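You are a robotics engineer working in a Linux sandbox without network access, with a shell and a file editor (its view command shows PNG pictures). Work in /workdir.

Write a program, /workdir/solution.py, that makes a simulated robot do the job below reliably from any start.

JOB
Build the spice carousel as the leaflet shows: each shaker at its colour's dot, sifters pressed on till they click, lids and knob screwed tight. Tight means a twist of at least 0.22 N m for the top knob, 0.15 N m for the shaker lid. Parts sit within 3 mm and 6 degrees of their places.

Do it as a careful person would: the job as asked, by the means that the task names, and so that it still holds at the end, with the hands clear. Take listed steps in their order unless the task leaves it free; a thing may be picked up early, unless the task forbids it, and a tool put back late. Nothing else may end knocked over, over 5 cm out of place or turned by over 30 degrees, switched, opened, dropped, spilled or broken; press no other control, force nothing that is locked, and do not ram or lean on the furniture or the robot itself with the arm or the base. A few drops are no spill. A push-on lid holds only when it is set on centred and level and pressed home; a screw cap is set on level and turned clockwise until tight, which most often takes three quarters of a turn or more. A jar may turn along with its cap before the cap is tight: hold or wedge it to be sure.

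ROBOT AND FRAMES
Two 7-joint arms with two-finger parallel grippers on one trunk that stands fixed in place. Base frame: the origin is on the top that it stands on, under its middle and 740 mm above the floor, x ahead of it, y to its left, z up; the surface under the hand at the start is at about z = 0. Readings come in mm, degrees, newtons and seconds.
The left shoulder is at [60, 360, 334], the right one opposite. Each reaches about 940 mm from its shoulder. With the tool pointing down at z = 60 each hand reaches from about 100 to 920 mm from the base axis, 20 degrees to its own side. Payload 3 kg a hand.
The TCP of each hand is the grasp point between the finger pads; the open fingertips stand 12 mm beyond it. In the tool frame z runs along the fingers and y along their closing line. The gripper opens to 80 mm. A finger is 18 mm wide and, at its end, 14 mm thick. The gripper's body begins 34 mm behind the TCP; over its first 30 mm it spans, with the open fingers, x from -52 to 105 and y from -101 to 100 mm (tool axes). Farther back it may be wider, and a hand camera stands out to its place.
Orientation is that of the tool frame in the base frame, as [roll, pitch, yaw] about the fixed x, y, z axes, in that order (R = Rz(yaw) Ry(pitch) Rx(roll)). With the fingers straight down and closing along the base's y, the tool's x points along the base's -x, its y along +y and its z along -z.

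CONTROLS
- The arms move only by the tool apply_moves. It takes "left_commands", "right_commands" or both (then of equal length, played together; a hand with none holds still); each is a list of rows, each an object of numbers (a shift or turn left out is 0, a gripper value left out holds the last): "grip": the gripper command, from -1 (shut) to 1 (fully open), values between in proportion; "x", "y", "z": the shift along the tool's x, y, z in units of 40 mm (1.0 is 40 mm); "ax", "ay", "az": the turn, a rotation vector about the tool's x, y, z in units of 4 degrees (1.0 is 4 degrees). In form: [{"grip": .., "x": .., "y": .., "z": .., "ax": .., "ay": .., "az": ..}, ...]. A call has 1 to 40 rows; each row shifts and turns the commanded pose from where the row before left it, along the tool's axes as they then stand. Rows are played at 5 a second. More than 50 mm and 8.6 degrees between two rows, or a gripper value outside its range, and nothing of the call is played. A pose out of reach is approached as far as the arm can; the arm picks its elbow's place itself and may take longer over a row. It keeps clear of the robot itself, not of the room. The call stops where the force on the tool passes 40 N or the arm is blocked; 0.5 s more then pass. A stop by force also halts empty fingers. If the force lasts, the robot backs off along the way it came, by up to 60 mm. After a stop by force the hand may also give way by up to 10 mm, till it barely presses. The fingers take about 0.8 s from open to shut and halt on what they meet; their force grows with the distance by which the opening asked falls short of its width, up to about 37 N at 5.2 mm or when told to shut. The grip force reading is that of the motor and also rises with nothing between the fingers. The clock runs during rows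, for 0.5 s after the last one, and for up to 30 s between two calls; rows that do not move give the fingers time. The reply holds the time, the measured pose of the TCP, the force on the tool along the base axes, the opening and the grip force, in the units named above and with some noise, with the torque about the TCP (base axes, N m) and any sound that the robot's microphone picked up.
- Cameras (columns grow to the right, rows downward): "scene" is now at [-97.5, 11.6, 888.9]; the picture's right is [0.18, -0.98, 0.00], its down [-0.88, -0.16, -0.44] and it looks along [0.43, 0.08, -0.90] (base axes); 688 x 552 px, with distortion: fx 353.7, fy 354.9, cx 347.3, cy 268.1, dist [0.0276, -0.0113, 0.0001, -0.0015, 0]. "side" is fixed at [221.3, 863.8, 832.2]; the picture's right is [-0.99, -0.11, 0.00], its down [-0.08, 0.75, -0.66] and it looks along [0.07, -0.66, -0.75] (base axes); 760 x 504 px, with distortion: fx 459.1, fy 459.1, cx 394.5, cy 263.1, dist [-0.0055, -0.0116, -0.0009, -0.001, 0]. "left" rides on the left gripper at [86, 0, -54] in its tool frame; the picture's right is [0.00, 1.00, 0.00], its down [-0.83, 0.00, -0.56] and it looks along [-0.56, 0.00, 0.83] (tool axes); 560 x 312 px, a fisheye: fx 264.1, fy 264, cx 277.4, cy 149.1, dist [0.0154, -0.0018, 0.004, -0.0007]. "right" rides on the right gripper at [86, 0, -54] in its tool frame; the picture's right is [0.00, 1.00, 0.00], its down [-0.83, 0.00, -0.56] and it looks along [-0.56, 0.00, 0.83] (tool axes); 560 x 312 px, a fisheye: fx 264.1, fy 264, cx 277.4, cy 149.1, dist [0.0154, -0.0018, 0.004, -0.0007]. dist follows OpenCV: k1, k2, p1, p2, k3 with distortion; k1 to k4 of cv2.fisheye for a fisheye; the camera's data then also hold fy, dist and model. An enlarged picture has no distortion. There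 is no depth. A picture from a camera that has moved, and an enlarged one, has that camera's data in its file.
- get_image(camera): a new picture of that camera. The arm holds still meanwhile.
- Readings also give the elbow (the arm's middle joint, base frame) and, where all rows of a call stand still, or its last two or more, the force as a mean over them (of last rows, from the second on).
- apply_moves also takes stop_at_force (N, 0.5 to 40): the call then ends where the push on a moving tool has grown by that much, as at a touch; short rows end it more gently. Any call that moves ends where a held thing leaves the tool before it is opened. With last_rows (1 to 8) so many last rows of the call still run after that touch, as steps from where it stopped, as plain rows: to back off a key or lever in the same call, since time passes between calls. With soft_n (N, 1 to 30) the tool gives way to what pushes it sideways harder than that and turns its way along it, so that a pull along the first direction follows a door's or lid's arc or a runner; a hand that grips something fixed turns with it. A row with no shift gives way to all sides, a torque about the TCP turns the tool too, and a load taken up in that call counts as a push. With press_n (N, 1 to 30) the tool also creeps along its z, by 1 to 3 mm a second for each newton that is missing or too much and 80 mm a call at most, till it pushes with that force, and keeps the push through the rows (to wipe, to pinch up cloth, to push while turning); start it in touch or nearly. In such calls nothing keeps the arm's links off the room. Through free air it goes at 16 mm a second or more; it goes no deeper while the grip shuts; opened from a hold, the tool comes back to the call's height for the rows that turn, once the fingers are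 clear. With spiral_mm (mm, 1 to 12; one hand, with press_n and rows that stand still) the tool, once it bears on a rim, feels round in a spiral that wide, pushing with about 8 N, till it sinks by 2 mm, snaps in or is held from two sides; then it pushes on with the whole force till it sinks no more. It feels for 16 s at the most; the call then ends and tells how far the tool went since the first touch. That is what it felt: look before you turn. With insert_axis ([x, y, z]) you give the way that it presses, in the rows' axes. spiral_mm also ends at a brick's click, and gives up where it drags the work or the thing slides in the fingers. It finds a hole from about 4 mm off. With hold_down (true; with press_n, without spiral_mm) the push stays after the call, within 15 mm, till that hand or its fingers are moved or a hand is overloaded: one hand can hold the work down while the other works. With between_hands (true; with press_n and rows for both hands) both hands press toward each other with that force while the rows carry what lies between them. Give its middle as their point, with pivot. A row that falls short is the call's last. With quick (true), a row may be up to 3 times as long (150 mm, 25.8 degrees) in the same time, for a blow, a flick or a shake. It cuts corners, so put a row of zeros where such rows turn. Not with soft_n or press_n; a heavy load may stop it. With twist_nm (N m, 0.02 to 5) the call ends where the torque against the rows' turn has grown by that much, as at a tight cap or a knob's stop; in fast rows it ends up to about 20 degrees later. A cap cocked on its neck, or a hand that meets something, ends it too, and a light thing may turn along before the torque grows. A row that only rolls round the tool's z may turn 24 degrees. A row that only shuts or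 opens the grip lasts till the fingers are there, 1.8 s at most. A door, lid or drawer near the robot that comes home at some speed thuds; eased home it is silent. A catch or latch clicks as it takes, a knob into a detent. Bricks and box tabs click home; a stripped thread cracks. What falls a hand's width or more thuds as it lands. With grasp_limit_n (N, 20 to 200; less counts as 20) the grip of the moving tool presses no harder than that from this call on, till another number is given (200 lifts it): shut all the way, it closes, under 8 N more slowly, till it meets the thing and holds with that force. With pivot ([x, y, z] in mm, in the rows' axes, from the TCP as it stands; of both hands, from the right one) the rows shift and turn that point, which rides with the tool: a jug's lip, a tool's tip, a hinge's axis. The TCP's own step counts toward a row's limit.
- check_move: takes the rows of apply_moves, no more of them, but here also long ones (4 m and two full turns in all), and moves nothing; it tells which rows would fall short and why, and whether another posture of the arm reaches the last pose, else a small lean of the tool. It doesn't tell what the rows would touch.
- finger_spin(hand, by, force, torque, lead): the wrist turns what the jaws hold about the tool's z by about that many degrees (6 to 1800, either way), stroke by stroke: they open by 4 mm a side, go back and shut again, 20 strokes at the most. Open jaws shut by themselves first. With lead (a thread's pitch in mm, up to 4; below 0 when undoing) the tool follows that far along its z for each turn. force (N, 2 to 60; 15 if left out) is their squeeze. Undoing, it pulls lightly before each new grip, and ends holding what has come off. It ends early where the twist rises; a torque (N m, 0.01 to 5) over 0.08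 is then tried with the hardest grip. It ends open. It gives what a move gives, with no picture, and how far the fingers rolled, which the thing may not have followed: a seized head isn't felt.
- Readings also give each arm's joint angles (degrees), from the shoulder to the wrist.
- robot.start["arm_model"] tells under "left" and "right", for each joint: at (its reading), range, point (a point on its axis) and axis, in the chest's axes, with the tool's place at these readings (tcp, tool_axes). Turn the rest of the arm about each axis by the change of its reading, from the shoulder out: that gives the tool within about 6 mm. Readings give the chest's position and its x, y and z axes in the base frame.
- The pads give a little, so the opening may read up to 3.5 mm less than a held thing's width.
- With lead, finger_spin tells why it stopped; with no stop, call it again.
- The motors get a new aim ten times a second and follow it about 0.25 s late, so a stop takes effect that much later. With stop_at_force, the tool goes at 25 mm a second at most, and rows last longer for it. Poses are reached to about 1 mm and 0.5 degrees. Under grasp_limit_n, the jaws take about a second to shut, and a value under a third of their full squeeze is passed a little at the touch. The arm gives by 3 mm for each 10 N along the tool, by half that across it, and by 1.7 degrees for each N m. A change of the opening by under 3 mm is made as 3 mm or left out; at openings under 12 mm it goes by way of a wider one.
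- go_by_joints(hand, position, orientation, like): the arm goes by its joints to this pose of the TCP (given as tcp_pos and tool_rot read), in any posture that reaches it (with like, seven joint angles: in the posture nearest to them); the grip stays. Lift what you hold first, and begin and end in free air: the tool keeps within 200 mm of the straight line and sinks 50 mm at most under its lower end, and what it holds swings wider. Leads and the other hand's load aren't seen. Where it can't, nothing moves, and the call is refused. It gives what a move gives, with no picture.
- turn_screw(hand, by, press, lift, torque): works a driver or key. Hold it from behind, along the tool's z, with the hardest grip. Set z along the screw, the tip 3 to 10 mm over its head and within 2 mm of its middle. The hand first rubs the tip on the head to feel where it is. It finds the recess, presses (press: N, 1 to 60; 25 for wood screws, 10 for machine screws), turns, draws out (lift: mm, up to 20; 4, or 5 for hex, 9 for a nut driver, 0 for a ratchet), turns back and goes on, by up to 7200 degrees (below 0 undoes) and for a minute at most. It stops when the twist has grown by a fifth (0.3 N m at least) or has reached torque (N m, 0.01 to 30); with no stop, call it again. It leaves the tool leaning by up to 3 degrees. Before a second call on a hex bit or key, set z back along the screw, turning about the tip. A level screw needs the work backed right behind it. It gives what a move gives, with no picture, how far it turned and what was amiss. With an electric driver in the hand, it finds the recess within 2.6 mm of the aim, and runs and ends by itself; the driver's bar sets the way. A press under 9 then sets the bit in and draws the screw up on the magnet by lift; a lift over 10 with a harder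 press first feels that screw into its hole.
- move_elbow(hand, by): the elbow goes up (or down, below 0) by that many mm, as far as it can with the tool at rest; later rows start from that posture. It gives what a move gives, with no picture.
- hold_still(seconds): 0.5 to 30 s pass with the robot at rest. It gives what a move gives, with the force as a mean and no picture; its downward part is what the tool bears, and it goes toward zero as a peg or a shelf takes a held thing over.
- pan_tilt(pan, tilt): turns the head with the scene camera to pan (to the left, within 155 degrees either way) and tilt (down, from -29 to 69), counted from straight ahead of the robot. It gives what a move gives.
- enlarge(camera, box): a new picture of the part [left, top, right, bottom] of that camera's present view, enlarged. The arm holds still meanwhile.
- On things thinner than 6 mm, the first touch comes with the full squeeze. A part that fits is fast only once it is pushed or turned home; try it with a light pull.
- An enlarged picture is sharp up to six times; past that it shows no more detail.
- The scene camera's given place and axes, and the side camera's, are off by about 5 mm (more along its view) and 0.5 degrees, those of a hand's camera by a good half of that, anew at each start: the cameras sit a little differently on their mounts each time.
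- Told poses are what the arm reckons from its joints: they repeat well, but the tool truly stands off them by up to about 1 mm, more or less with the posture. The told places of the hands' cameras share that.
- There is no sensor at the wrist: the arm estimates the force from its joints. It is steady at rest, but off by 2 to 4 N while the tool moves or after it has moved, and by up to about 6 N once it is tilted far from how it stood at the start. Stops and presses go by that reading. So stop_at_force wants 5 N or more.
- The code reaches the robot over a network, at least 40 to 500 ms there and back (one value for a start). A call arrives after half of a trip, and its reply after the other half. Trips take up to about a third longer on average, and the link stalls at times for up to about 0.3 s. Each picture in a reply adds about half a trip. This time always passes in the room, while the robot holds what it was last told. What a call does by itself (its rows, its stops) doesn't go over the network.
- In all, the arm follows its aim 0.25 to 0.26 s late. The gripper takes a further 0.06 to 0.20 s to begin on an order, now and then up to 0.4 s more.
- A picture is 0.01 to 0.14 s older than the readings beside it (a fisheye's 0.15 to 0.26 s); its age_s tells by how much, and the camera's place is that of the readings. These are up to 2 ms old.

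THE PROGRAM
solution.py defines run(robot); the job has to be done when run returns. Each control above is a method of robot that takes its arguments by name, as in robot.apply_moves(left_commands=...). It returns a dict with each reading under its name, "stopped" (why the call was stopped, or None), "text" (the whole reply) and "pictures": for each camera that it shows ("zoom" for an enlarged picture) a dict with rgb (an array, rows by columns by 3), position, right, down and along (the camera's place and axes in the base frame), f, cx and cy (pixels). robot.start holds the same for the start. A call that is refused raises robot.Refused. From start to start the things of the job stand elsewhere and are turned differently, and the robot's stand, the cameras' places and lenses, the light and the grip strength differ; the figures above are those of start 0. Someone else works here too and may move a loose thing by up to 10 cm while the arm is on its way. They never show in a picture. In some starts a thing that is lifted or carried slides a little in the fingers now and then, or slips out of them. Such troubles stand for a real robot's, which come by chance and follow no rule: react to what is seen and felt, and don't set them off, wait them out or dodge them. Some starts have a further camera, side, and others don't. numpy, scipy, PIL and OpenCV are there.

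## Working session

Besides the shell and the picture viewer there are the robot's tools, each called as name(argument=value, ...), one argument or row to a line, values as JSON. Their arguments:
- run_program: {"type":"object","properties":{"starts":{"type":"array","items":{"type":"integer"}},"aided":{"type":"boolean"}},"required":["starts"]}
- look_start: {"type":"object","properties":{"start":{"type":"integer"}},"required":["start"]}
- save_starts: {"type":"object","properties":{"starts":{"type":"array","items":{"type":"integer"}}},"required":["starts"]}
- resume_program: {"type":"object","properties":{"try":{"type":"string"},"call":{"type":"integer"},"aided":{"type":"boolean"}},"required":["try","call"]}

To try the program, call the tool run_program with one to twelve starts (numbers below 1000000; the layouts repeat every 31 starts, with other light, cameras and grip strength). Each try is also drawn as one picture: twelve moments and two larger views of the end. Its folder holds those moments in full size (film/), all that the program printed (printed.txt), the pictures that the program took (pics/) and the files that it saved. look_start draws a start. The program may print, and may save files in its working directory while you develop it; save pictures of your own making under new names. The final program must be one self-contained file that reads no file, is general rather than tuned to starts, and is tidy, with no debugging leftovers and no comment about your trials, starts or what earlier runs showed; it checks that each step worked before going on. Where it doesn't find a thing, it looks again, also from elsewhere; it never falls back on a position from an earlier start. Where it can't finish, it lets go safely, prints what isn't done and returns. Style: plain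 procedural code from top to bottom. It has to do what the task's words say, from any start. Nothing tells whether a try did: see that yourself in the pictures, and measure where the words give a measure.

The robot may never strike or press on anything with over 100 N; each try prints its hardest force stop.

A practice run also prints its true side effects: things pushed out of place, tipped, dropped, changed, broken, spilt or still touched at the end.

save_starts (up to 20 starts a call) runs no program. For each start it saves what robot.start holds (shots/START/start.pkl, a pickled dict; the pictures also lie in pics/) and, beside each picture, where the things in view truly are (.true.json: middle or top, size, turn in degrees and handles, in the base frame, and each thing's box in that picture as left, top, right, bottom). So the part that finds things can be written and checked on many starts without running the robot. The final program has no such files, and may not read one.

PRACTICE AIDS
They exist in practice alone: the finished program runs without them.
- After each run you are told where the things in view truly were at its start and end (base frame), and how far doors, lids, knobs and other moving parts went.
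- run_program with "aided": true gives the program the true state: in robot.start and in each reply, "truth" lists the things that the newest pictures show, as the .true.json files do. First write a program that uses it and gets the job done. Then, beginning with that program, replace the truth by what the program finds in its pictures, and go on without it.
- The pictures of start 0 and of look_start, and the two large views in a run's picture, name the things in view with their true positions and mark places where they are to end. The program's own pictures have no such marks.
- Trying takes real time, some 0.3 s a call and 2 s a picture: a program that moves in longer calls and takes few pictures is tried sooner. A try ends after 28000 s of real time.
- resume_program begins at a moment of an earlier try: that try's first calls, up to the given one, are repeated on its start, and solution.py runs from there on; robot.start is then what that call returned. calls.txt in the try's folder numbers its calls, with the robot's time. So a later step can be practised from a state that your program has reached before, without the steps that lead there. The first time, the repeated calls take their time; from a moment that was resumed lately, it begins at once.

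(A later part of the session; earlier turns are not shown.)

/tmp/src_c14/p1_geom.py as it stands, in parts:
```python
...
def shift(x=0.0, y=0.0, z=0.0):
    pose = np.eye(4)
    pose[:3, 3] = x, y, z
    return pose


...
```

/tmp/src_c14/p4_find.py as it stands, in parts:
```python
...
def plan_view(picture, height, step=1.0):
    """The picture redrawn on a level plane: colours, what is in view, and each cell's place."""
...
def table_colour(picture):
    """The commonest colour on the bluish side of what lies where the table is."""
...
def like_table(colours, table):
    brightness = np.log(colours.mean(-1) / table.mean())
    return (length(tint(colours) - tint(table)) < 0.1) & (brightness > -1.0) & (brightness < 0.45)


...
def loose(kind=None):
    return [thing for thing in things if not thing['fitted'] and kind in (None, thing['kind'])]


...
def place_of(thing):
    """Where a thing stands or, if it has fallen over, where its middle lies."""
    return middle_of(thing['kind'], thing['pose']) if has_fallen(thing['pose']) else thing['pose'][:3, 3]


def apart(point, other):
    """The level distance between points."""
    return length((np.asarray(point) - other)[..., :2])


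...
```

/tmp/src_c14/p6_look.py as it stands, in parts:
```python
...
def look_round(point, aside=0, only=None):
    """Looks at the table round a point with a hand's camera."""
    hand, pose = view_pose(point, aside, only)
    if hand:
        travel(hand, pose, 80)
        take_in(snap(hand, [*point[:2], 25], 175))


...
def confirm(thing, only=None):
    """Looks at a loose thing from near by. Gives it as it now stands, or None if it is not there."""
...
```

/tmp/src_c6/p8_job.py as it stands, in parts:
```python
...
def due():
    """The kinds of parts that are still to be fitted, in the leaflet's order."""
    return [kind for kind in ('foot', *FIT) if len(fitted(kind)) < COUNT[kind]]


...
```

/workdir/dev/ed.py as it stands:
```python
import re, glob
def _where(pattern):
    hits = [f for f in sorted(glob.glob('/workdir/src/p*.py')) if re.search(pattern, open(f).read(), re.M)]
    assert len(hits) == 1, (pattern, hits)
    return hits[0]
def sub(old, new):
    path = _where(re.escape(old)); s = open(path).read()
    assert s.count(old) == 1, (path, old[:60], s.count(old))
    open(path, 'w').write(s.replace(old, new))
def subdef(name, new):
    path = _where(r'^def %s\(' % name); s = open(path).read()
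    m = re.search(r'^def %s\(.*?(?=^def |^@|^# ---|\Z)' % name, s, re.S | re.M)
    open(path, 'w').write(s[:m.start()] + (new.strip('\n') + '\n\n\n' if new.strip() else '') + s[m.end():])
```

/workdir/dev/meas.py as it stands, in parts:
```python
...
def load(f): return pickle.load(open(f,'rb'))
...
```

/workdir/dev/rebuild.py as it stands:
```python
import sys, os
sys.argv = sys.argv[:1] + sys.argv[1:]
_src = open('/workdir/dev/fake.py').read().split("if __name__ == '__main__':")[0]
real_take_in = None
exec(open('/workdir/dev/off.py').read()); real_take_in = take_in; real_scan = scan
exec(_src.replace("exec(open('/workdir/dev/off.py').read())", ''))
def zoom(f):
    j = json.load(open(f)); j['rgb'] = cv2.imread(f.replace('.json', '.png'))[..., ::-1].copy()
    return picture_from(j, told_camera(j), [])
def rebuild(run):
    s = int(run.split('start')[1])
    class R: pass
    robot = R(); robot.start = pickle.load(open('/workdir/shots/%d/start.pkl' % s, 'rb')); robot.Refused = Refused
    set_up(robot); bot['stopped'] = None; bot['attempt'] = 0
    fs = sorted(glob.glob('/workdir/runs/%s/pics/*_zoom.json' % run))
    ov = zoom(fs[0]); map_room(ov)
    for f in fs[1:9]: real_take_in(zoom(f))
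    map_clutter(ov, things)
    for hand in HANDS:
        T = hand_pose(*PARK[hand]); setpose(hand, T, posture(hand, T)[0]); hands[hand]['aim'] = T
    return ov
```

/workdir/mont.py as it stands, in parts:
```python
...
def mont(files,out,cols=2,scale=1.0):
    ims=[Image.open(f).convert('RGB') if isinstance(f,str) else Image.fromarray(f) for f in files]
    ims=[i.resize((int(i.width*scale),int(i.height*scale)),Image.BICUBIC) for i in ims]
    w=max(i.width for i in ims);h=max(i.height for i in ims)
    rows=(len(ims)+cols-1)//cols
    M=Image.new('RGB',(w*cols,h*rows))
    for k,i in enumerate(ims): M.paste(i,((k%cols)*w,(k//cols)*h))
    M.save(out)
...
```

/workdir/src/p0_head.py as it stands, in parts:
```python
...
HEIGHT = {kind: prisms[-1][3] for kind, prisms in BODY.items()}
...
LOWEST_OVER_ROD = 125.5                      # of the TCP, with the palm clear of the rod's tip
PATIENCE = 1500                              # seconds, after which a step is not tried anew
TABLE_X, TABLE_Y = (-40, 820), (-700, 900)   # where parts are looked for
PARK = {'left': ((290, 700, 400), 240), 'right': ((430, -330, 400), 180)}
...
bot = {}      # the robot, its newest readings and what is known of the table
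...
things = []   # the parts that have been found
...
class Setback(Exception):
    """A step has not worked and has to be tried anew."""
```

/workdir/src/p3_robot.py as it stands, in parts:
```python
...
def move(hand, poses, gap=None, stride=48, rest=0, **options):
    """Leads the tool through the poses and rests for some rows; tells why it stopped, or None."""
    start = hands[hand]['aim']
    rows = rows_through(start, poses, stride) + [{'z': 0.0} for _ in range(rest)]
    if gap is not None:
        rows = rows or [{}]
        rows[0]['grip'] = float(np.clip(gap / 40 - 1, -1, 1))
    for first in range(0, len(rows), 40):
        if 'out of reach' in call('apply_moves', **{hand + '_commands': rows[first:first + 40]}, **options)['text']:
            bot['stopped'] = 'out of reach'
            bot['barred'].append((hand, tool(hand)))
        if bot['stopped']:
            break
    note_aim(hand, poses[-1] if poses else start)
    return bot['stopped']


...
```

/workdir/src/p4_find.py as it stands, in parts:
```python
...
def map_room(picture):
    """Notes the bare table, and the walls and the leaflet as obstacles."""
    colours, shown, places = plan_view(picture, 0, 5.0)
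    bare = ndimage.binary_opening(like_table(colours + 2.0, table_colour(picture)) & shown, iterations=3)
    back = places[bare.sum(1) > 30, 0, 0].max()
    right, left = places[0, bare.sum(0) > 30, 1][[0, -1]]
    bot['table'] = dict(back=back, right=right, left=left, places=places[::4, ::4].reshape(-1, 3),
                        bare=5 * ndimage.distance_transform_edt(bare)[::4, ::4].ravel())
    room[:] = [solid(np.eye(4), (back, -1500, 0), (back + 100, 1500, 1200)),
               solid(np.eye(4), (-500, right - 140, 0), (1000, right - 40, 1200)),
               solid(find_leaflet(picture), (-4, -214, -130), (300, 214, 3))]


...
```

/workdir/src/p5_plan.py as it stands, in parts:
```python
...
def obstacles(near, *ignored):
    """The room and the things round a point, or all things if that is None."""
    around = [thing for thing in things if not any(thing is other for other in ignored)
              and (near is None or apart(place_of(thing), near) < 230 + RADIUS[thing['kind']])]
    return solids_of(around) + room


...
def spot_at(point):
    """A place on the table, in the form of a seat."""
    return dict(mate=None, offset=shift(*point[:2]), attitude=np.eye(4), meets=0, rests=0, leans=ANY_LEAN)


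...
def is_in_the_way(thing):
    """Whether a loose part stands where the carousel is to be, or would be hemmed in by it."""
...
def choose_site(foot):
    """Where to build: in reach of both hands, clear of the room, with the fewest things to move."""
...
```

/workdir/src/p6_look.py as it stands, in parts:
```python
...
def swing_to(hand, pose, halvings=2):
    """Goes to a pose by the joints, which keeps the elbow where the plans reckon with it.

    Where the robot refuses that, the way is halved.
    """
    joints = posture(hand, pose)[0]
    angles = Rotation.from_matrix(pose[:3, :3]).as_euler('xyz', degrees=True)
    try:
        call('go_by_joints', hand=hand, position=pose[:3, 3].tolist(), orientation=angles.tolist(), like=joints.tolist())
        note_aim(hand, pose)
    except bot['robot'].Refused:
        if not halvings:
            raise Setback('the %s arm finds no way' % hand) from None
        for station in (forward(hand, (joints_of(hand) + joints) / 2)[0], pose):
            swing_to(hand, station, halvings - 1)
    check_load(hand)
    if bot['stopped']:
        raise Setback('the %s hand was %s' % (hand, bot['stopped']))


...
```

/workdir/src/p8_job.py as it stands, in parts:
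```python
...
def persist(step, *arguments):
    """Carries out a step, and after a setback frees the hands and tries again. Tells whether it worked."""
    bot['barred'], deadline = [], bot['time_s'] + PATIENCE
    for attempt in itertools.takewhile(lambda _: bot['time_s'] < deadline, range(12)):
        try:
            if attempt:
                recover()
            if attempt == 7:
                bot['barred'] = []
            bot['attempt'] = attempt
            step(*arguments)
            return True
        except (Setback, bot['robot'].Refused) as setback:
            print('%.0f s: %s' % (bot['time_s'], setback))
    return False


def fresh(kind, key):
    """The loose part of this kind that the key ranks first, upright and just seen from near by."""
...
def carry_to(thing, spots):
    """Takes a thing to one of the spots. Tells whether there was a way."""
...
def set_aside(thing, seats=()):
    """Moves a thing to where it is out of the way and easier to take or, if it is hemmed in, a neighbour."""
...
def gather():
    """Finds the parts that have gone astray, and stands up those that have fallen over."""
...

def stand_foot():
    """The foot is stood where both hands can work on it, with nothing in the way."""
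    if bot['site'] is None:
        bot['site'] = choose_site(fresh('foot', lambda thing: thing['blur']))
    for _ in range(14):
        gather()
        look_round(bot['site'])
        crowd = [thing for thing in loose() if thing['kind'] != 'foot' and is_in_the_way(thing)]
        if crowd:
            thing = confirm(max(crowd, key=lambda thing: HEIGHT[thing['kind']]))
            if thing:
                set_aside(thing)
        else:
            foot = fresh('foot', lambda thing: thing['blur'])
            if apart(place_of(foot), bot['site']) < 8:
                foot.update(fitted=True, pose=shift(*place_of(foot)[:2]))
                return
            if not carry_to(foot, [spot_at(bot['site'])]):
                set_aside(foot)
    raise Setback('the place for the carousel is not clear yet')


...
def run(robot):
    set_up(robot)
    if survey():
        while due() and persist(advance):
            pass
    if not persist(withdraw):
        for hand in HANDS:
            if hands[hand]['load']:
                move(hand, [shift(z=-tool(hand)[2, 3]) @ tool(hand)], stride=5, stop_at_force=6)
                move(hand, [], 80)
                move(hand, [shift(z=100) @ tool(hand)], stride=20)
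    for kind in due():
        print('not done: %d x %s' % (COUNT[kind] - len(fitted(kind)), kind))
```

run_program(
  starts=[175,23,24,25],
)

```text
start 175: the program ran to its end; ended at 3381 s after 1777 calls; force stops 0; side effects: none; picture: runs/051_start175/film.png
truly, at the start (base frame, mm): carousel foot middle [298.0, 278.0, 79.0], turned -97.0 degrees; glide ring middle [203.0, 422.0, 5.0], turned -98.0 degrees; jar rack middle [452.0, 616.0, 31.0], turned 82.0 degrees; handle sleeve middle [400.0, 339.0, 30.0], turned 97.0 degrees; cumin shaker middle [480.0, -138.0, 42.0], turned 9.0 degrees; chilli shaker middle [448.0, 233.0, 42.0], turned 82.0 degrees; garlic shaker middle [451.0, -218.0, 42.0], turned -77.0 degrees; oregano shaker middle [380.0, 110.0, 42.0], turned -117.0 degrees; paprika shaker middle [468.0, 36.0, 42.0], turned -122.0 degrees; top knob middle [469.0, 407.0, 12.0], turned -173.0 degrees; sifter middle [159.0, 286.0, 5.0], turned -15.0 degrees; shaker lid middle [280.0, 160.0, 12.0], turned -55.0 degrees; sifter middle [72.0, 129.0, 5.0], turned -132.0 degrees; shaker lid middle [475.0, 112.0, 12.0], turned 143.0 degrees; sifter middle [254.0, -130.0, 5.0], turned -27.0 degrees; shaker lid middle [297.0, 35.0, 12.0], turned 159.0 degrees
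truly, at the end (base frame, mm): carousel foot middle [341.0, 100.0, 79.0], turned -97.0 degrees; glide ring middle [342.0, 100.0, 18.0], turned -27.0 degrees; jar rack middle [341.0, 100.0, 54.0], turned -31.0 degrees; handle sleeve middle [342.0, 100.0, 115.0], turned 119.0 degrees; cumin shaker middle [308.0, 43.0, 70.0], turned 60.0 degrees; chilli shaker middle [386.0, 50.0, 70.0], turned 131.0 degrees; garlic shaker middle [402.0, 126.0, 70.0], turned 114.0 degrees; oregano shaker middle [335.0, 167.0, 70.0], turned 6.0 degrees; paprika shaker middle [276.0, 114.0, 70.0], turned -103.0 degrees; top knob middle [341.0, 100.0, 157.0], turned -159.0 degrees; sifter middle [661.0, 760.0, 5.0], turned -175.0 degrees; shaker lid middle [200.0, -19.0, 12.0], turned 75.0 degrees; sifter middle [402.0, 126.0, 110.0], turned -107.0 degrees; shaker lid middle [541.0, -60.0, 12.0], turned 171.0 degrees; sifter middle [386.0, 50.0, 110.0], turned -145.0 degrees; shaker lid middle [600.0, -140.0, 12.0], turned 149.0 degrees
2075 s: a part is nowhere to be seen
2301 s: a part is nowhere to be seen
2516 s: a part is nowhere to be seen
2743 s: a part is nowhere to be seen
2943 s: a part is nowhere to be seen
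3165 s: a part is nowhere to be seen
3375 s: a part is nowhere to be seen
not done: 1 x sifter
not done: 5 x lid

start 23: the program ran to its end; ended at 2170 s after 1224 calls; force stops 0; side effects: none; picture: runs/051_start23/film.png
truly, at the start (base frame, mm): carousel foot middle [248.0, 259.0, 79.0], turned -173.0 degrees; glide ring middle [412.0, 244.0, 5.0], turned 34.0 degrees; jar rack middle [323.0, 612.0, 31.0], turned -81.0 degrees; handle sleeve middle [118.0, 220.0, 30.0], turned 66.0 degrees; cumin shaker middle [537.0, -119.0, 42.0], turned -22.0 degrees; chilli shaker middle [392.0, 78.0, 42.0], turned 169.0 degrees; garlic shaker middle [404.0, -278.0, 42.0], turned 90.0 degrees; oregano shaker middle [417.0, -1.0, 42.0], turned 147.0 degrees; paprika shaker middle [402.0, -118.0, 42.0], turned 5.0 degrees; top knob middle [373.0, 349.0, 12.0], turned -168.0 degrees; sifter middle [133.0, 84.0, 5.0], turned -135.0 degrees; shaker lid middle [251.0, 103.0, 12.0], turned 122.0 degrees; sifter middle [164.0, -48.0, 5.0], turned -100.0 degrees; shaker lid middle [298.0, -32.0, 12.0], turned 178.0 degrees; sifter middle [96.0, -106.0, 5.0], turned -95.0 degrees; shaker lid middle [223.0, -10.0, 12.0], turned -85.0 degrees
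truly, at the end (base frame, mm): carousel foot middle [340.0, 101.0, 79.0], turned -176.0 degrees; glide ring middle [341.0, 100.0, 18.0], turned 31.0 degrees; jar rack middle [340.0, 100.0, 54.0], turned -176.0 degrees; handle sleeve middle [340.0, 101.0, 115.0], turned 89.0 degrees; cumin shaker middle [336.0, 165.0, 70.0], turned -177.0 degrees; chilli shaker middle [276.0, 117.0, 70.0], turned 164.0 degrees; garlic shaker middle [304.0, 44.0, 70.0], turned 57.0 degrees; oregano shaker middle [382.0, 50.0, 70.0], turned -142.0 degrees; paprika shaker middle [402.0, 125.0, 70.0], turned -158.0 degrees; top knob middle [340.0, 101.0, 157.0], turned 17.0 degrees; sifter middle [402.0, 125.0, 110.0], turned -113.0 degrees; shaker lid middle [304.0, 44.0, 105.0], turned 159.0 degrees; sifter middle [304.0, 44.0, 110.0], turned -134.0 degrees; shaker lid middle [402.0, 125.0, 106.0], turned 141.0 degrees; sifter middle [336.0, 165.0, 110.0], turned -29.0 degrees; shaker lid middle [382.0, 50.0, 106.0], turned -70.0 degrees
330 s: the fingers have missed the lid

start 24: the program ran to its end; ended at 2192 s after 1215 calls; force stops 0; side effects: none; picture: runs/051_start24/film.png
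truly, at the start (base frame, mm): carousel foot middle [370.0, 212.0, 79.0], turned -29.0 degrees; glide ring middle [205.0, 293.0, 5.0], turned 26.0 degrees; jar rack middle [276.0, 576.0, 31.0], turned -42.0 degrees; handle sleeve middle [500.0, 272.0, 30.0], turned 151.0 degrees; cumin shaker middle [563.0, -60.0, 42.0], turned 77.0 degrees; chilli shaker middle [494.0, 66.0, 42.0], turned 86.0 degrees; garlic shaker middle [445.0, -182.0, 42.0], turned 84.0 degrees; oregano shaker middle [423.0, 12.0, 42.0], turned -99.0 degrees; paprika shaker middle [492.0, -84.0, 42.0], turned -76.0 degrees; top knob middle [424.0, 358.0, 12.0], turned -83.0 degrees; sifter middle [228.0, 83.0, 5.0], turned 35.0 degrees; shaker lid middle [339.0, 78.0, 12.0], turned -96.0 degrees; sifter middle [146.0, 102.0, 5.0], turned 92.0 degrees; shaker lid middle [341.0, 12.0, 12.0], turned -102.0 degrees; sifter middle [176.0, -30.0, 5.0], turned -110.0 degrees; shaker lid middle [369.0, -54.0, 12.0], turned -80.0 degrees
truly, at the end (base frame, mm): carousel foot middle [379.0, 181.0, 79.0], turned -31.0 degrees; glide ring middle [379.0, 181.0, 18.0], turned 68.0 degrees; jar rack middle [379.0, 181.0, 54.0], turned -27.0 degrees; handle sleeve middle [379.0, 181.0, 115.0], turned 177.0 degrees; cumin shaker middle [350.0, 123.0, 70.0], turned 152.0 degrees; chilli shaker middle [427.0, 135.0, 70.0], turned 133.0 degrees; garlic shaker middle [437.0, 211.0, 70.0], turned -64.0 degrees; oregano shaker middle [369.0, 246.0, 70.0], turned 99.0 degrees; paprika shaker middle [314.0, 191.0, 70.0], turned -100.0 degrees; top knob middle [379.0, 181.0, 157.0], turned 55.0 degrees; sifter middle [369.0, 246.0, 110.0], turned -157.0 degrees; shaker lid middle [427.0, 135.0, 106.0], turned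 116.0 degrees; sifter middle [427.0, 135.0, 110.0], turned 45.0 degrees; shaker lid middle [350.0, 123.0, 106.0], turned 18.0 degrees; sifter middle [314.0, 191.0, 110.0], turned 108.0 degrees; shaker lid middle [437.0, 211.0, 105.0], turned 46.0 degrees
424 s: the right arm finds no way
448 s: the right arm finds no way
470 s: the right arm finds no way

start 25: the program ran to its end; ended at 2452 s after 1300 calls; force stops 0; side effects: none; picture: runs/051_start25/film.png
truly, at the start (base frame, mm): carousel foot middle [209.0, 153.0, 79.0], turned 82.0 degrees; glide ring middle [292.0, 351.0, 5.0], turned -8.0 degrees; jar rack middle [391.0, 658.0, 31.0], turned -39.0 degrees; handle sleeve middle [209.0, 429.0, 30.0], turned 77.0 degrees; cumin shaker middle [588.0, -98.0, 42.0], turned -101.0 degrees; chilli shaker middle [355.0, 168.0, 42.0], turned -91.0 degrees; garlic shaker middle [504.0, -208.0, 42.0], turned 2.0 degrees; oregano shaker middle [427.0, 20.0, 42.0], turned -4.0 degrees; paprika shaker middle [429.0, -91.0, 42.0], turned 165.0 degrees; top knob middle [365.0, 248.0, 12.0], turned -172.0 degrees; sifter middle [75.0, 106.0, 5.0], turned 100.0 degrees; shaker lid middle [361.0, 82.0, 12.0], turned -107.0 degrees; sifter middle [137.0, 0.0, 5.0], turned 9.0 degrees; shaker lid middle [254.0, 36.0, 12.0], turned -89.0 degrees; sifter middle [217.0, -51.0, 5.0], turned -122.0 degrees; shaker lid middle [315.0, -52.0, 12.0], turned -122.0 degrees
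truly, at the end (base frame, mm): carousel foot middle [360.0, 121.0, 79.0], turned 82.0 degrees; glide ring middle [361.0, 120.0, 18.0], turned -7.0 degrees; jar rack middle [360.0, 121.0, 54.0], turned 105.0 degrees; handle sleeve middle [360.0, 121.0, 115.0], turned -107.0 degrees; cumin shaker middle [423.0, 138.0, 70.0], turned 105.0 degrees; chilli shaker middle [365.0, 187.0, 70.0], turned -4.0 degrees; garlic shaker middle [298.0, 144.0, 70.0], turned -22.0 degrees; oregano shaker middle [318.0, 69.0, 70.0], turned 50.0 degrees; paprika shaker middle [397.0, 65.0, 70.0], turned -147.0 degrees; top knob middle [360.0, 121.0, 157.0], turned -152.0 degrees; sifter middle [298.0, 144.0, 110.0], turned -171.0 degrees; shaker lid middle [423.0, 138.0, 106.0], turned -33.0 degrees; sifter middle [397.0, 65.0, 110.0], turned -42.0 degrees; shaker lid middle [318.0, 69.0, 105.0], turned -54.0 degrees; sifter middle [318.0, 69.0, 110.0], turned 68.0 degrees; shaker lid middle [397.0, 65.0, 106.0], turned 144.0 degrees
225 s: the shaker has slipped out of the fingers
585 s: the fingers have missed the knob
752 s: the right arm finds no way
782 s: the right arm finds no way
808 s: the right arm finds no way
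```

```bash
cd /workdir; cat > /tmp/v175.py <<'E'
exec(open('/workdir/dev/rebuild.py').read())
fs = sorted(glob.glob('/workdir/runs/051_start175/pics/*_zoom.json'), key=lambda f:int(os.path.basename(f).split('_')[0]))
print(len(fs))
ims=[]
for f in fs:
    j=json.load(open(f)); p=np.array(j['position']); a=np.array(j['along']); hit=p+a*(10-p[2])/a[2]
    if apart(hit,np.array([661,760,0]))<110 and p[2]<500: print(os.path.basename(f), p.round(), hit.round(), round(j['f'])); ims.append(f)
mont([zoom(f)['rgb'] for f in ims[:6]],'/workdir/v/a.png',3,0.8)
E
python3 /tmp/v175.py | head -20
```

```text
522
325_zoom.json [663. 756. 247.] [720. 708.  10.] 929
413_zoom.json [618. 642. 354.] [622. 699.  10.] 397
904_zoom.json [669. 745. 355.] [639. 792.  10.] 397
907_zoom.json [671. 747. 355.] [633. 787.  10.] 397
910_zoom.json [669. 745. 355.] [639. 792.  10.] 397
913_zoom.json [633. 602. 354.] [639. 658.  10.] 397
984_zoom.json [672. 746. 355.] [633. 786.  10.] 396
1121_zoom.json [634. 602. 355.] [640. 655.  10.] 397
1247_zoom.json [633. 602. 355.] [639. 657.  10.] 397
1388_zoom.json [633. 602. 355.] [639. 656.  10.] 397
1514_zoom.json [633. 602. 354.] [639. 658.  10.] 396
1654_zoom.json [633. 603. 355.] [639. 656.  10.] 397
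1780_zoom.json [633. 602. 355.] [638. 658.  10.] 397
```

save_starts(
  starts=[175],
)

```text
shots/175: start.pkl, pics/000_scene.true.json, pics/000_right.true.json, pics/000_left.true.json, pics/000_side.true.json
```

View /workdir/v/a.png

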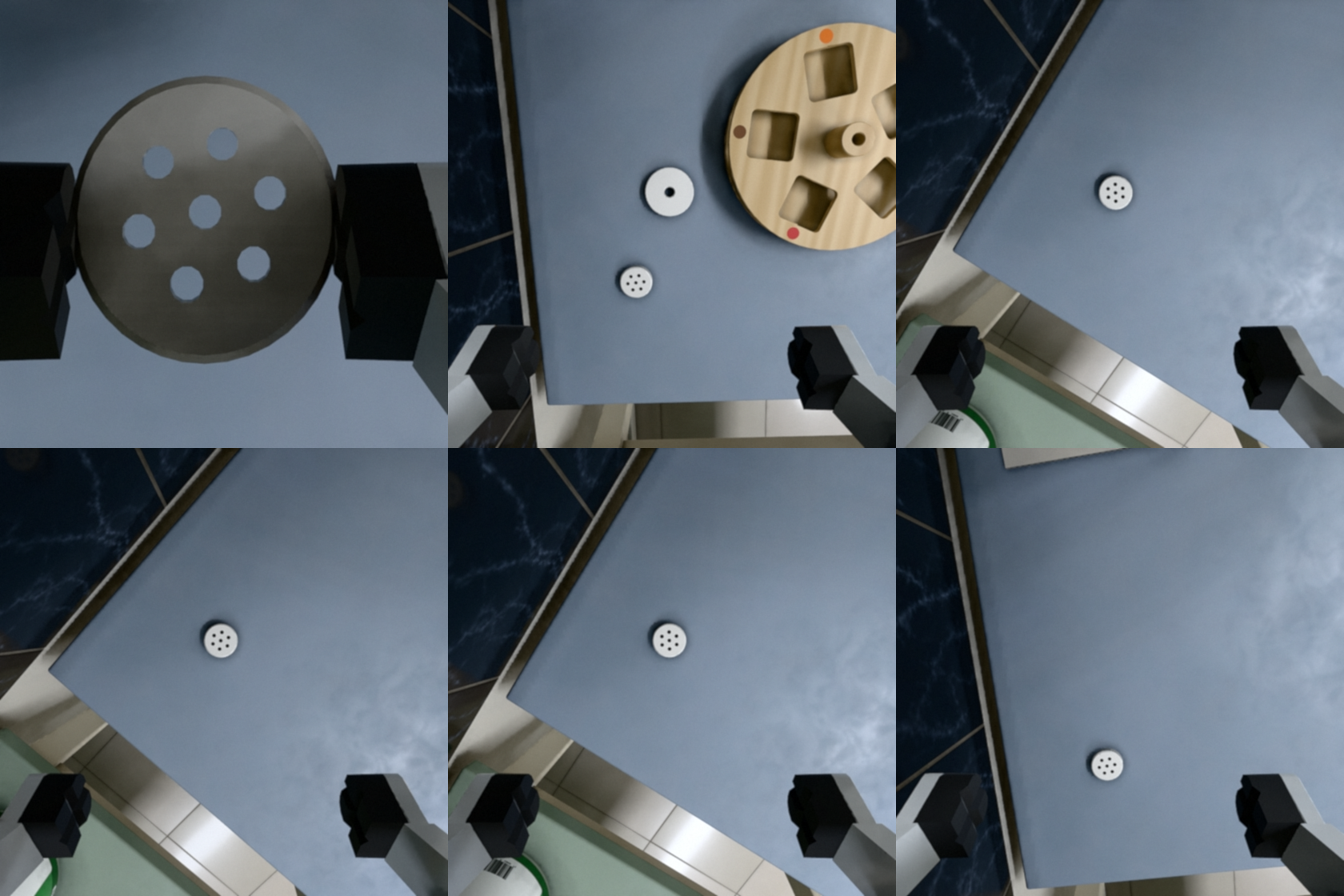

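```bash
cd /workdir; cat > /tmp/t.py <<'E'
exec(open('/workdir/dev/rebuild.py').read())
ov=rebuild('051_start175'); print({k: v for k, v in bot['table'].items() if np.isscalar(v)})
things.clear()
p=zoom('/workdir/runs/051_start175/pics/904_zoom.json'); print([(t['kind'],place_of(t).round()) for t in real_scan(p,room+trunk)])
colours, shown, places = plan_view(ov, 0, 5.0)
bare = ndimage.binary_opening(like_table(colours + 2.0, table_colour(ov)) & shown, iterations=3)
im=colours.copy(); im2=im.copy(); im2[bare]=(0,255,0)
mont([im[::-1,::-1],im2[::-1,::-1]],'/workdir/v/a.png',1,2.5)
E
python3 /tmp/t.py
```

```text
{'back': np.float64(775.0), 'right': np.float64(-435.0), 'left': np.float64(750.0)}
[('sifter', array([662., 762.,   1.]))]
```

View /workdir/v/a.png

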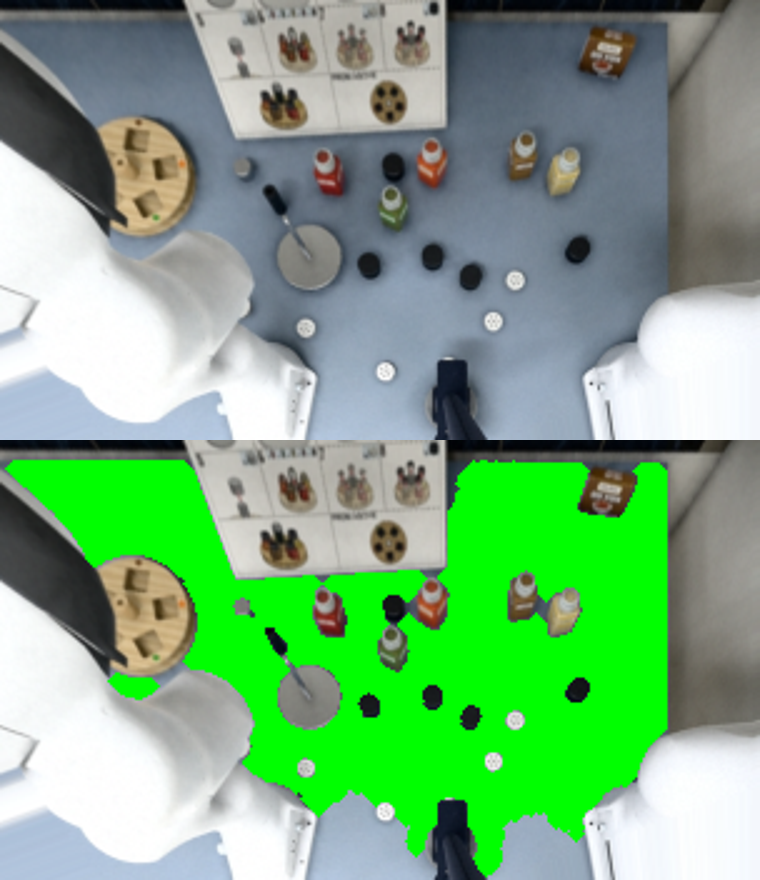

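```bash
cd /workdir; cat > /tmp/e.py <<'E'
exec(open('/workdir/dev/ed.py').read())
sub('''    """Notes the bare table, and the walls and the leaflet as obstacles."""''', '''    """Notes the bare table, whose left end is partly behind the arm, and the walls and the leaflet as obstacles."""''')
sub('''    right, left = places[0, bare.sum(0) > 30, 1][[0, -1]]
''', '''    right, left = places[0, bare.sum(0) > 30, 1].min(), places[0, bare.sum(0) > 5, 1].max()
''')
E
python3 /tmp/e.py; cat > /tmp/t.py <<'E'
exec(open('/workdir/dev/rebuild.py').read())
done={}; ims=[]
for d in sorted(glob.glob('/workdir/runs/0[345]*_start*'),reverse=True):
    s=int(d.split('start')[1]); fs=sorted(glob.glob(d+'/pics/*_zoom.json'), key=lambda f:int(os.path.basename(f).split('_')[0]))
    if s%31 in done or not fs: continue
    ov=zoom(fs[0])
    if ov['camera'][2,3]<700: continue
    done[s%31]=1
    colours, shown, places = plan_view(ov, 0, 5.0)
    bare = ndimage.binary_opening(like_table(colours + 2.0, table_colour(ov)) & shown, iterations=3)
    print(s%31,s,[float(v) for v in (places[0,bare.sum(0)>30,1].min(),places[0,bare.sum(0)>30,1].max(),places[0,bare.sum(0)>5,1].max())])
    im=colours.copy(); im[bare]=im[bare]//2+np.array([0,110,0],np.uint8); ims.append(np.ascontiguousarray(im[::-1,::-1]))
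mont(ims,'/workdir/v/a.png',4,1)
E
python3 /tmp/t.py
```

```text
25 25 [-435.0, 800.0, 895.0]
24 24 [-455.0, 760.0, 870.0]
23 23 [-480.0, 780.0, 875.0]
20 175 [-435.0, 750.0, 870.0]
22 22 [-440.0, 770.0, 895.0]
19 143 [-600.0, 750.0, 750.0]
18 142 [-595.0, 745.0, 750.0]
21 21 [-520.0, 815.0, 830.0]
16 78 [-540.0, 790.0, 810.0]
17 48 [-435.0, 790.0, 895.0]
10 72 [-480.0, 780.0, 880.0]
8 70 [-440.0, 760.0, 880.0]
6 68 [-555.0, 785.0, 800.0]
5 67 [-490.0, 705.0, 795.0]
4 66 [-580.0, 760.0, 760.0]
3 65 [-580.0, 775.0, 775.0]
1 63 [-425.0, 810.0, 895.0]
9 102 [-480.0, 800.0, 860.0]
14 76 [-535.0, 770.0, 800.0]
11 73 [-625.0, 685.0, 685.0]
7 69 [-445.0, 755.0, 885.0]
2 64 [-460.0, 765.0, 875.0]
0 62 [-525.0, 810.0, 820.0]
13 44 [-530.0, 755.0, 800.0]
15 15 [-435.0, 775.0, 890.0]
12 12 [-425.0, 745.0, 840.0]
```

View /workdir/v/a.png

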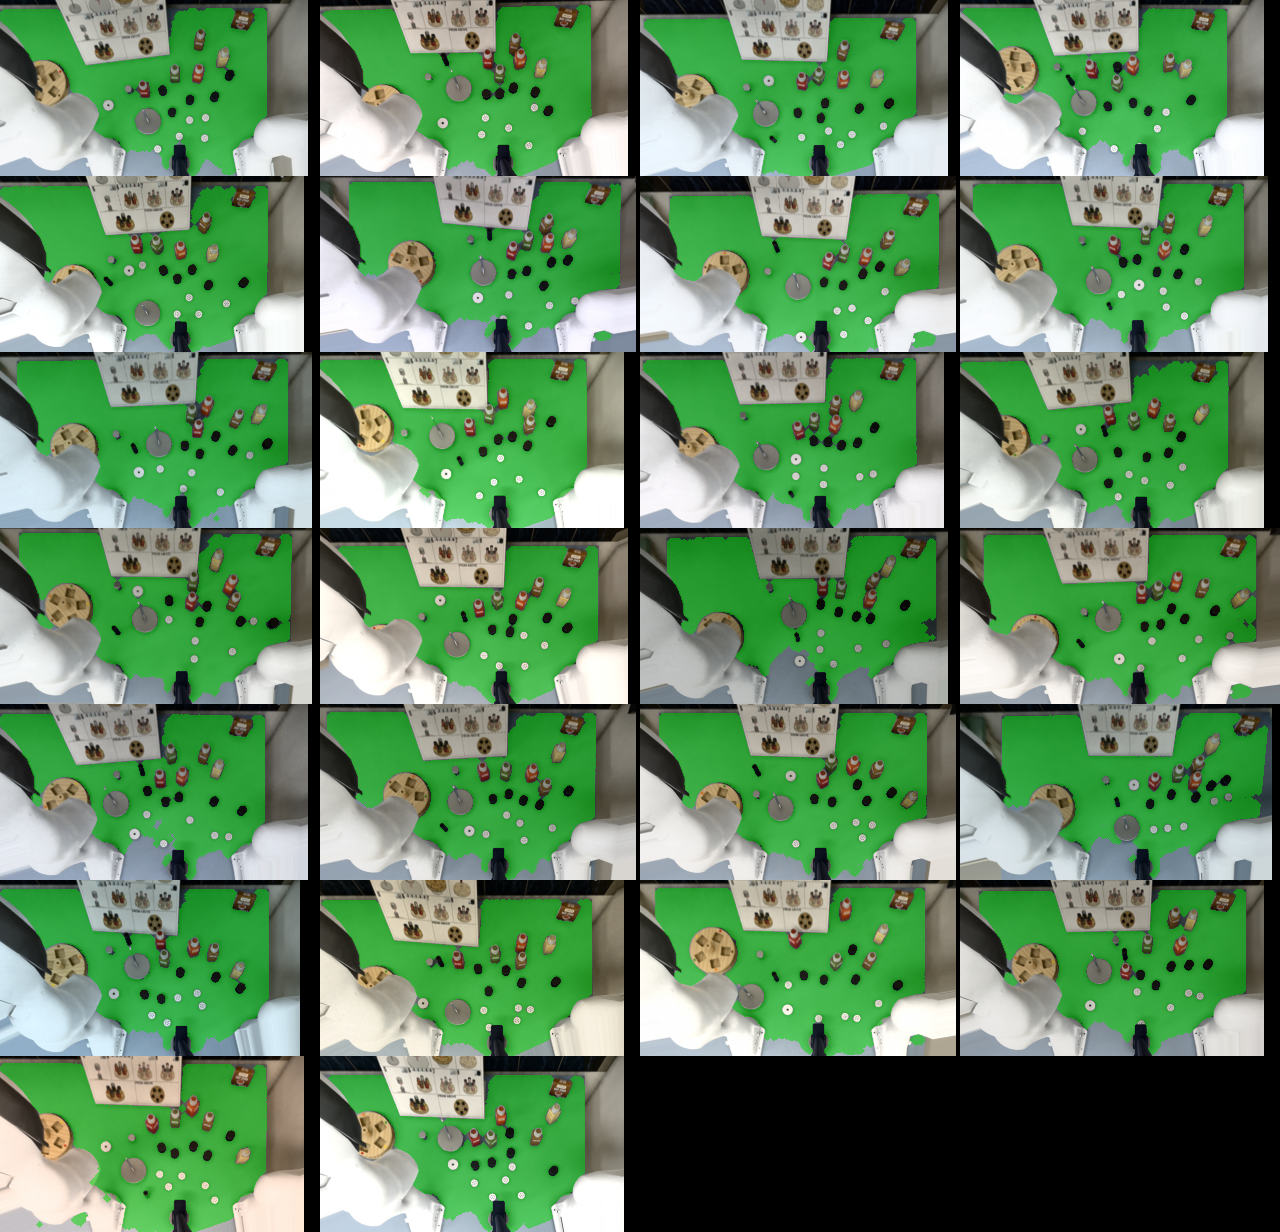

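```bash
cd /workdir; awk '$2>385 && $2<500' runs/051_start24/calls.txt | cut -c1-160 | tr '\n' ';' | sed 's/apply_moves/mv/g; s/go_by_joints/J/g; s/enlarge/pic/g; s/ s / /g'; echo; grep -h "!!" runs/0[34]*/log.txt | grep -i "refus" | sed 's/^ *[0-9.]* c[0-9]* *//' | cut -c1-260 | sed 's/[0-9.]\+/N/g' | sort | uniq -c | sort -rn | head; ls runs/051_start24
```

```text
190 390.8 mv;191 393.5 mv;192 395.0 mv;193 396.7 mv;194 398.8 J;195 400.1 mv;196 400.3 pic;197 406.9 mv;198 407.1 pic;199 411.0 J;200 412.3 mv;201 412.5 pic;202 418.1 J;203 420.1 J;204 422.2 J;205 423.8 J;206 424.9 mv;207 426.2 mv;208 427.5 mv;209 429.1 J;210 430.5 J;211 432.5 J;212 433.8 mv;213 434.0 pic;214 437.2 J;215 438.5 mv;216 438.8 pic;217 444.1 J;218 446.5 J;219 448.5 J;220 449.9 mv;221 451.2 mv;222 453.7 J;223 455.0 mv;224 455.2 pic;225 458.6 J;226 459.9 mv;227 460.1 pic;228 464.7 J;229 466.3 J;230 468.4 J;231 470.0 J;232 471.1 mv;233 472.4 mv;234 473.4 mv;235 474.9 J;236 476.4 J;237 478.3 J;238 479.6 mv;239 479.9 pic;240 483.2 J;241 484.5 mv;242 484.7 pic;243 493.4 J;244 496.1 J;245 497.4 mv;246 499.4 J;
calls.txt
film
film.png
pics
printed.txt
solution.py
```

```bash
cd /workdir; cat > /tmp/v.py <<'E'
exec(open('/workdir/dev/rebuild.py').read())
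for run,(a,b) in (('051_start24',(385,520)),('051_start25',(720,860))):
    fs = sorted(glob.glob('/workdir/runs/%s/pics/*_zoom.json'%run), key=lambda f:int(os.path.basename(f).split('_')[0]))
    for f in fs:
        j=json.load(open(f)); t=j.get('time_s')
        if t is None: print(j.keys()); break
        p=np.array(j['position']); al=np.array(j['along']); hit=p+al*(10-p[2])/al[2]
        if a<t<b: print(run,os.path.basename(f), t, p.round(), hit.round(), round(j['f']))
E
python3 /tmp/v.py | head -50
```

```text
dict_keys(['position', 'right', 'down', 'along', 'f', 'cx', 'cy', 'age_s'])
dict_keys(['position', 'right', 'down', 'along', 'f', 'cx', 'cy', 'age_s'])
```

```bash
cd /workdir; cat dev/mk; cat > /tmp/e.py <<'E'
exec(open('/workdir/dev/ed.py').read())
sub('''PATIENCE = 1500                              # seconds, after which a step is not tried anew
''', '''STEP_PATIENCE, JOB_PATIENCE = 1500, 12000    # seconds, after which no new attempt is begun
''')
sub("bot['time_s'] + PATIENCE", "bot['time_s'] + STEP_PATIENCE")
subdef('stand_foot', '''def stand_foot():
    """Makes one move towards the foot's standing where both hands can work on it, with nothing in the way."""
    if bot['site'] is None:
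        bot['site'] = choose_site(fresh('foot', lambda thing: thing['blur']))
    gather()
    look_round(bot['site'])
    crowd = [thing for thing in loose() if thing['kind'] != 'foot' and is_in_the_way(thing)]
    if crowd:
        thing = confirm(max(crowd, key=lambda thing: HEIGHT[thing['kind']]))
        if not thing:
            raise Setback('a part that was in the way is no longer where it was')
        set_aside(thing)
    else:
        foot = fresh('foot', lambda thing: thing['blur'])
        if apart(place_of(foot), bot['site']) < 8:
            foot.update(fitted=True, pose=shift(*place_of(foot)[:2]))
        elif not carry_to(foot, [spot_at(bot['site'])]):
            set_aside(foot)
''')
sub("        while due() and persist(advance):", "        while due() and bot['time_s'] < JOB_PATIENCE and persist(advance):")
E
python3 /tmp/e.py; grep -n "PATIENCE" src/*; sed -n '/^def stand_foot/,/^def look_at_seats/p' src/p8_job.py | tail -5
```

```text
#!/bin/bash
# mk [run call]: builds the logging version, optionally resuming from a checkpoint
cd /workdir; python3 dev/build.py dev/debug.py
if [ -n "$1" ]; then f=$(ls /workdir/runs/$1*/state_c$(printf %04d $2).pkl); sed -i "s#^RESUME = None#RESUME = '$f'#" solution.py; echo $f; fi
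if [ -n "$3" ]; then sed -i "s#^STEPS = 999#STEPS = $3#" solution.py; fi
src/p0_head.py:90:STEP_PATIENCE, JOB_PATIENCE = 1500, 12000    # seconds, after which no new attempt is begun
src/p8_job.py:26:    bot['barred'], deadline = [], bot['time_s'] + STEP_PATIENCE
src/p8_job.py:237:        while due() and bot['time_s'] < JOB_PATIENCE and persist(advance):
        elif not carry_to(foot, [spot_at(bot['site'])]):
            set_aside(foot)


def look_at_seats(picture, kind):
```

```bash
cd /workdir; dev/mk; sed -i "s#^STEPS = 999#STEPS = 13#" solution.py; (timeout 400 python3 dev/fake2.py 20:0 2>&1 | cut -c1-330) & (timeout 400 python3 dev/fake2.py 18:0 19:0 2>&1 | cut -c1-330); wait
```

```text
2228 lines
20 0 ok 122s site [420. -80.] near [('sifter', [159, 286]), ('sifter', [83, 3])] moves 12 {} []
18 0 ok 113s site [340. 100.] near [('ring', [12, 98]), ('sifter', [91, -233])] moves 9 {} []
19 0 ok 112s site [320.  90.] near [('sifter', [95, -11]), ('sifter', [183, -362])] moves 7 {'no clear way for the right hand': 1} []
```

run_program(
  starts=[24,25],
)

```text
start 24: the program ran to its end; ended at 1129 s after 571 calls; force stops 0; side effects: none; picture: runs/053_start24/film.png
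truly, at the start (base frame, mm): carousel foot middle [370.0, 212.0, 79.0], turned -29.0 degrees; glide ring middle [205.0, 293.0, 5.0], turned 26.0 degrees; jar rack middle [276.0, 576.0, 31.0], turned -42.0 degrees; handle sleeve middle [500.0, 272.0, 30.0], turned 151.0 degrees; cumin shaker middle [563.0, -60.0, 42.0], turned 77.0 degrees; chilli shaker middle [494.0, 66.0, 42.0], turned 86.0 degrees; garlic shaker middle [445.0, -182.0, 42.0], turned 84.0 degrees; oregano shaker middle [423.0, 12.0, 42.0], turned -99.0 degrees; paprika shaker middle [492.0, -84.0, 42.0], turned -76.0 degrees; top knob middle [424.0, 358.0, 12.0], turned -83.0 degrees; sifter middle [228.0, 83.0, 5.0], turned 35.0 degrees; shaker lid middle [339.0, 78.0, 12.0], turned -96.0 degrees; sifter middle [146.0, 102.0, 5.0], turned 92.0 degrees; shaker lid middle [341.0, 12.0, 12.0], turned -102.0 degrees; sifter middle [176.0, -30.0, 5.0], turned -110.0 degrees; shaker lid middle [369.0, -54.0, 12.0], turned -80.0 degrees
truly, at the end (base frame, mm): carousel foot middle [379.0, 181.0, 79.0], turned -30.0 degrees; glide ring middle [379.0, 181.0, 18.0], turned 65.0 degrees; jar rack middle [379.0, 181.0, 54.0], turned -25.0 degrees; handle sleeve middle [379.0, 181.0, 115.0], turned 179.0 degrees; cumin shaker middle [350.0, 121.0, 70.0], turned 155.0 degrees; chilli shaker middle [427.0, 137.0, 70.0], turned 137.0 degrees; garlic shaker middle [445.0, -182.0, 42.0], turned 84.0 degrees; oregano shaker middle [366.0, 247.0, 70.0], turned 101.0 degrees; paprika shaker middle [313.0, 189.0, 70.0], turned -97.0 degrees; top knob middle [379.0, 181.0, 157.0], turned 57.0 degrees; sifter middle [228.0, 83.0, 5.0], turned 35.0 degrees; shaker lid middle [298.0, 22.0, 12.0], turned -146.0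 degrees; sifter middle [146.0, 102.0, 5.0], turned 92.0 degrees; shaker lid middle [560.0, -179.0, 12.0], turned 108.0 degrees; sifter middle [176.0, -30.0, 5.0], turned -110.0 degrees; shaker lid middle [369.0, -54.0, 12.0], turned -80.0 degrees
425 s: the right arm finds no way
450 s: the right arm finds no way
471 s: the right arm finds no way
923 s: the fingers have missed the shaker
not done: 1 x shaker
not done: 5 x sifter
not done: 5 x lid

start 25: the program ran to its end; ended at 1305 s after 635 calls; force stops 0; side effects: none; picture: runs/053_start25/film.png
truly, at the start (base frame, mm): carousel foot middle [209.0, 153.0, 79.0], turned 82.0 degrees; glide ring middle [292.0, 351.0, 5.0], turned -8.0 degrees; jar rack middle [391.0, 658.0, 31.0], turned -39.0 degrees; handle sleeve middle [209.0, 429.0, 30.0], turned 77.0 degrees; cumin shaker middle [588.0, -98.0, 42.0], turned -101.0 degrees; chilli shaker middle [355.0, 168.0, 42.0], turned -91.0 degrees; garlic shaker middle [504.0, -208.0, 42.0], turned 2.0 degrees; oregano shaker middle [427.0, 20.0, 42.0], turned -4.0 degrees; paprika shaker middle [429.0, -91.0, 42.0], turned 165.0 degrees; top knob middle [365.0, 248.0, 12.0], turned -172.0 degrees; sifter middle [75.0, 106.0, 5.0], turned 100.0 degrees; shaker lid middle [361.0, 82.0, 12.0], turned -107.0 degrees; sifter middle [137.0, 0.0, 5.0], turned 9.0 degrees; shaker lid middle [254.0, 36.0, 12.0], turned -89.0 degrees; sifter middle [217.0, -51.0, 5.0], turned -122.0 degrees; shaker lid middle [315.0, -52.0, 12.0], turned -122.0 degrees
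truly, at the end (base frame, mm): carousel foot middle [359.0, 120.0, 79.0], turned 81.0 degrees; glide ring middle [360.0, 120.0, 18.0], turned -8.0 degrees; jar rack middle [359.0, 120.0, 54.0], turned 106.0 degrees; handle sleeve middle [359.0, 120.0, 115.0], turned -44.0 degrees; cumin shaker middle [423.0, 138.0, 70.0], turned 106.0 degrees; chilli shaker middle [363.0, 187.0, 70.0], turned 87.0 degrees; garlic shaker middle [504.0, -208.0, 42.0], turned 2.0 degrees; oregano shaker middle [241.0, -241.0, 42.0], turned -149.0 degrees; paprika shaker middle [395.0, 65.0, 70.0], turned -146.0 degrees; top knob middle [359.0, 120.0, 157.0], turned 10.0 degrees; sifter middle [75.0, 106.0, 5.0], turned 100.0 degrees; shaker lid middle [399.0, -159.0, 12.0], turned -137.0 degrees; sifter middle [137.0, 0.0, 5.0], turned 9.0 degrees; shaker lid middle [198.0, 43.0, 12.0], turned 81.0 degrees; sifter middle [217.0, -51.0, 5.0], turned -122.0 degrees; shaker lid middle [315.0, -52.0, 12.0], turned -122.0 degrees
262 s: the shaker has slipped out of the fingers
613 s: the right arm finds no way
641 s: the right arm finds no way
668 s: the right arm finds no way
820 s: the sleeve has slipped out of the fingers
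not done: 2 x shaker
not done: 5 x sifter
not done: 5 x lid
```

```bash
cd /workdir; for r in 053_start24 053_start25; do grep -B5 -A1 '!!.*finds no way' runs/$r/log.txt | grep -v take_in | cut -c1-230 | head -24; echo; done
```

```text
 408.1 c198  next_part =========== ring
 413.5 c201   plan_carry -> ring [204.8 292.7   0.9] ('right', '(204.8 292.7 16.2 h-30.0 l25.0)', '(380.3 179.9 14.3 y0.0 t0.0)')
 413.5 c201  take right ring
 424.8 c205   !! travel Setback('the right arm finds no way')
 424.8 c205  recover 
--
 434.9 c213   locate -> e054 foot (380.4 180.0 2.2 y0.0 t0.0) was (380.3 179.9 0.0 y0.0 t0.0) w 0.64
 434.9 c213  next_part =========== ring
 439.6 c216   plan_carry -> ring [204.9 292.7   0.9] ('right', '(204.9 292.7 16.2 h10.0 l25.0)', '(380.4 180.0 14.3 y0.0 t0.0)')
 439.6 c216  take right ring
 449.5 c219   !! travel Setback('the right arm finds no way')
 449.5 c219  recover 
--
 456.0 c224   locate -> e056 foot (380.5 179.8 2.2 y0.0 t0.0) was (380.4 180.0 0.0 y0.0 t0.0) w 0.69
 456.0 c224  next_part =========== ring
 460.8 c227   plan_carry -> ring [204.7 292.7   1. ] ('right', '(204.7 292.7 16.2 h-70.0 l25.0)', '(380.5 179.8 14.3 y0.0 t0.0)')
 460.8 c227  take right ring
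 470.8 c231   !! travel Setback('the right arm finds no way')
 470.8 c231  recover 

 590.0 c270  next_part =========== ring
 600.4 c275   plan_carry -> ring [292.  349.9   0.7] ('right', '(292.0 349.9 15.0 h150.0 l-12.0)', '(359.6 119.4 14.3 y0.0 t0.0)')
 600.4 c275  take right ring
 612.7 c280   !! travel Setback('the right arm finds no way')
 612.7 c280  recover 
--
 619.7 c286   locate -> e069 foot (359.6 119.6 1.2 y0.0 t0.0) was (359.6 119.4 0.0 y0.0 t0.0) w 0.69
 619.7 c286  next_part =========== ring
 627.8 c291   plan_carry -> ring [291.9 350.    0.7] ('right', '(291.9 350.0 15.0 h-40.0 l12.0)', '(359.6 119.6 14.3 y0.0 t0.0)')
 627.8 c291  take right ring
 640.7 c296   !! travel Setback('the right arm finds no way')
 640.7 c296  recover 
--
 646.6 c301   locate -> e071 foot (360.4 119.0 1.3 y0.0 t0.0) was (359.6 119.6 0.0 y0.0 t0.0) w 0.69
 646.6 c301  next_part =========== ring
 654.9 c306   plan_carry -> ring [292.  349.8   0.7] ('right', '(292.0 349.8 15.0 h0.0 l12.0)', '(360.4 119.0 14.3 y0.0 t0.0)')
 654.9 c306  take right ring
 667.6 c311   !! travel Setback('the right arm finds no way')
 667.6 c311  recover 
```

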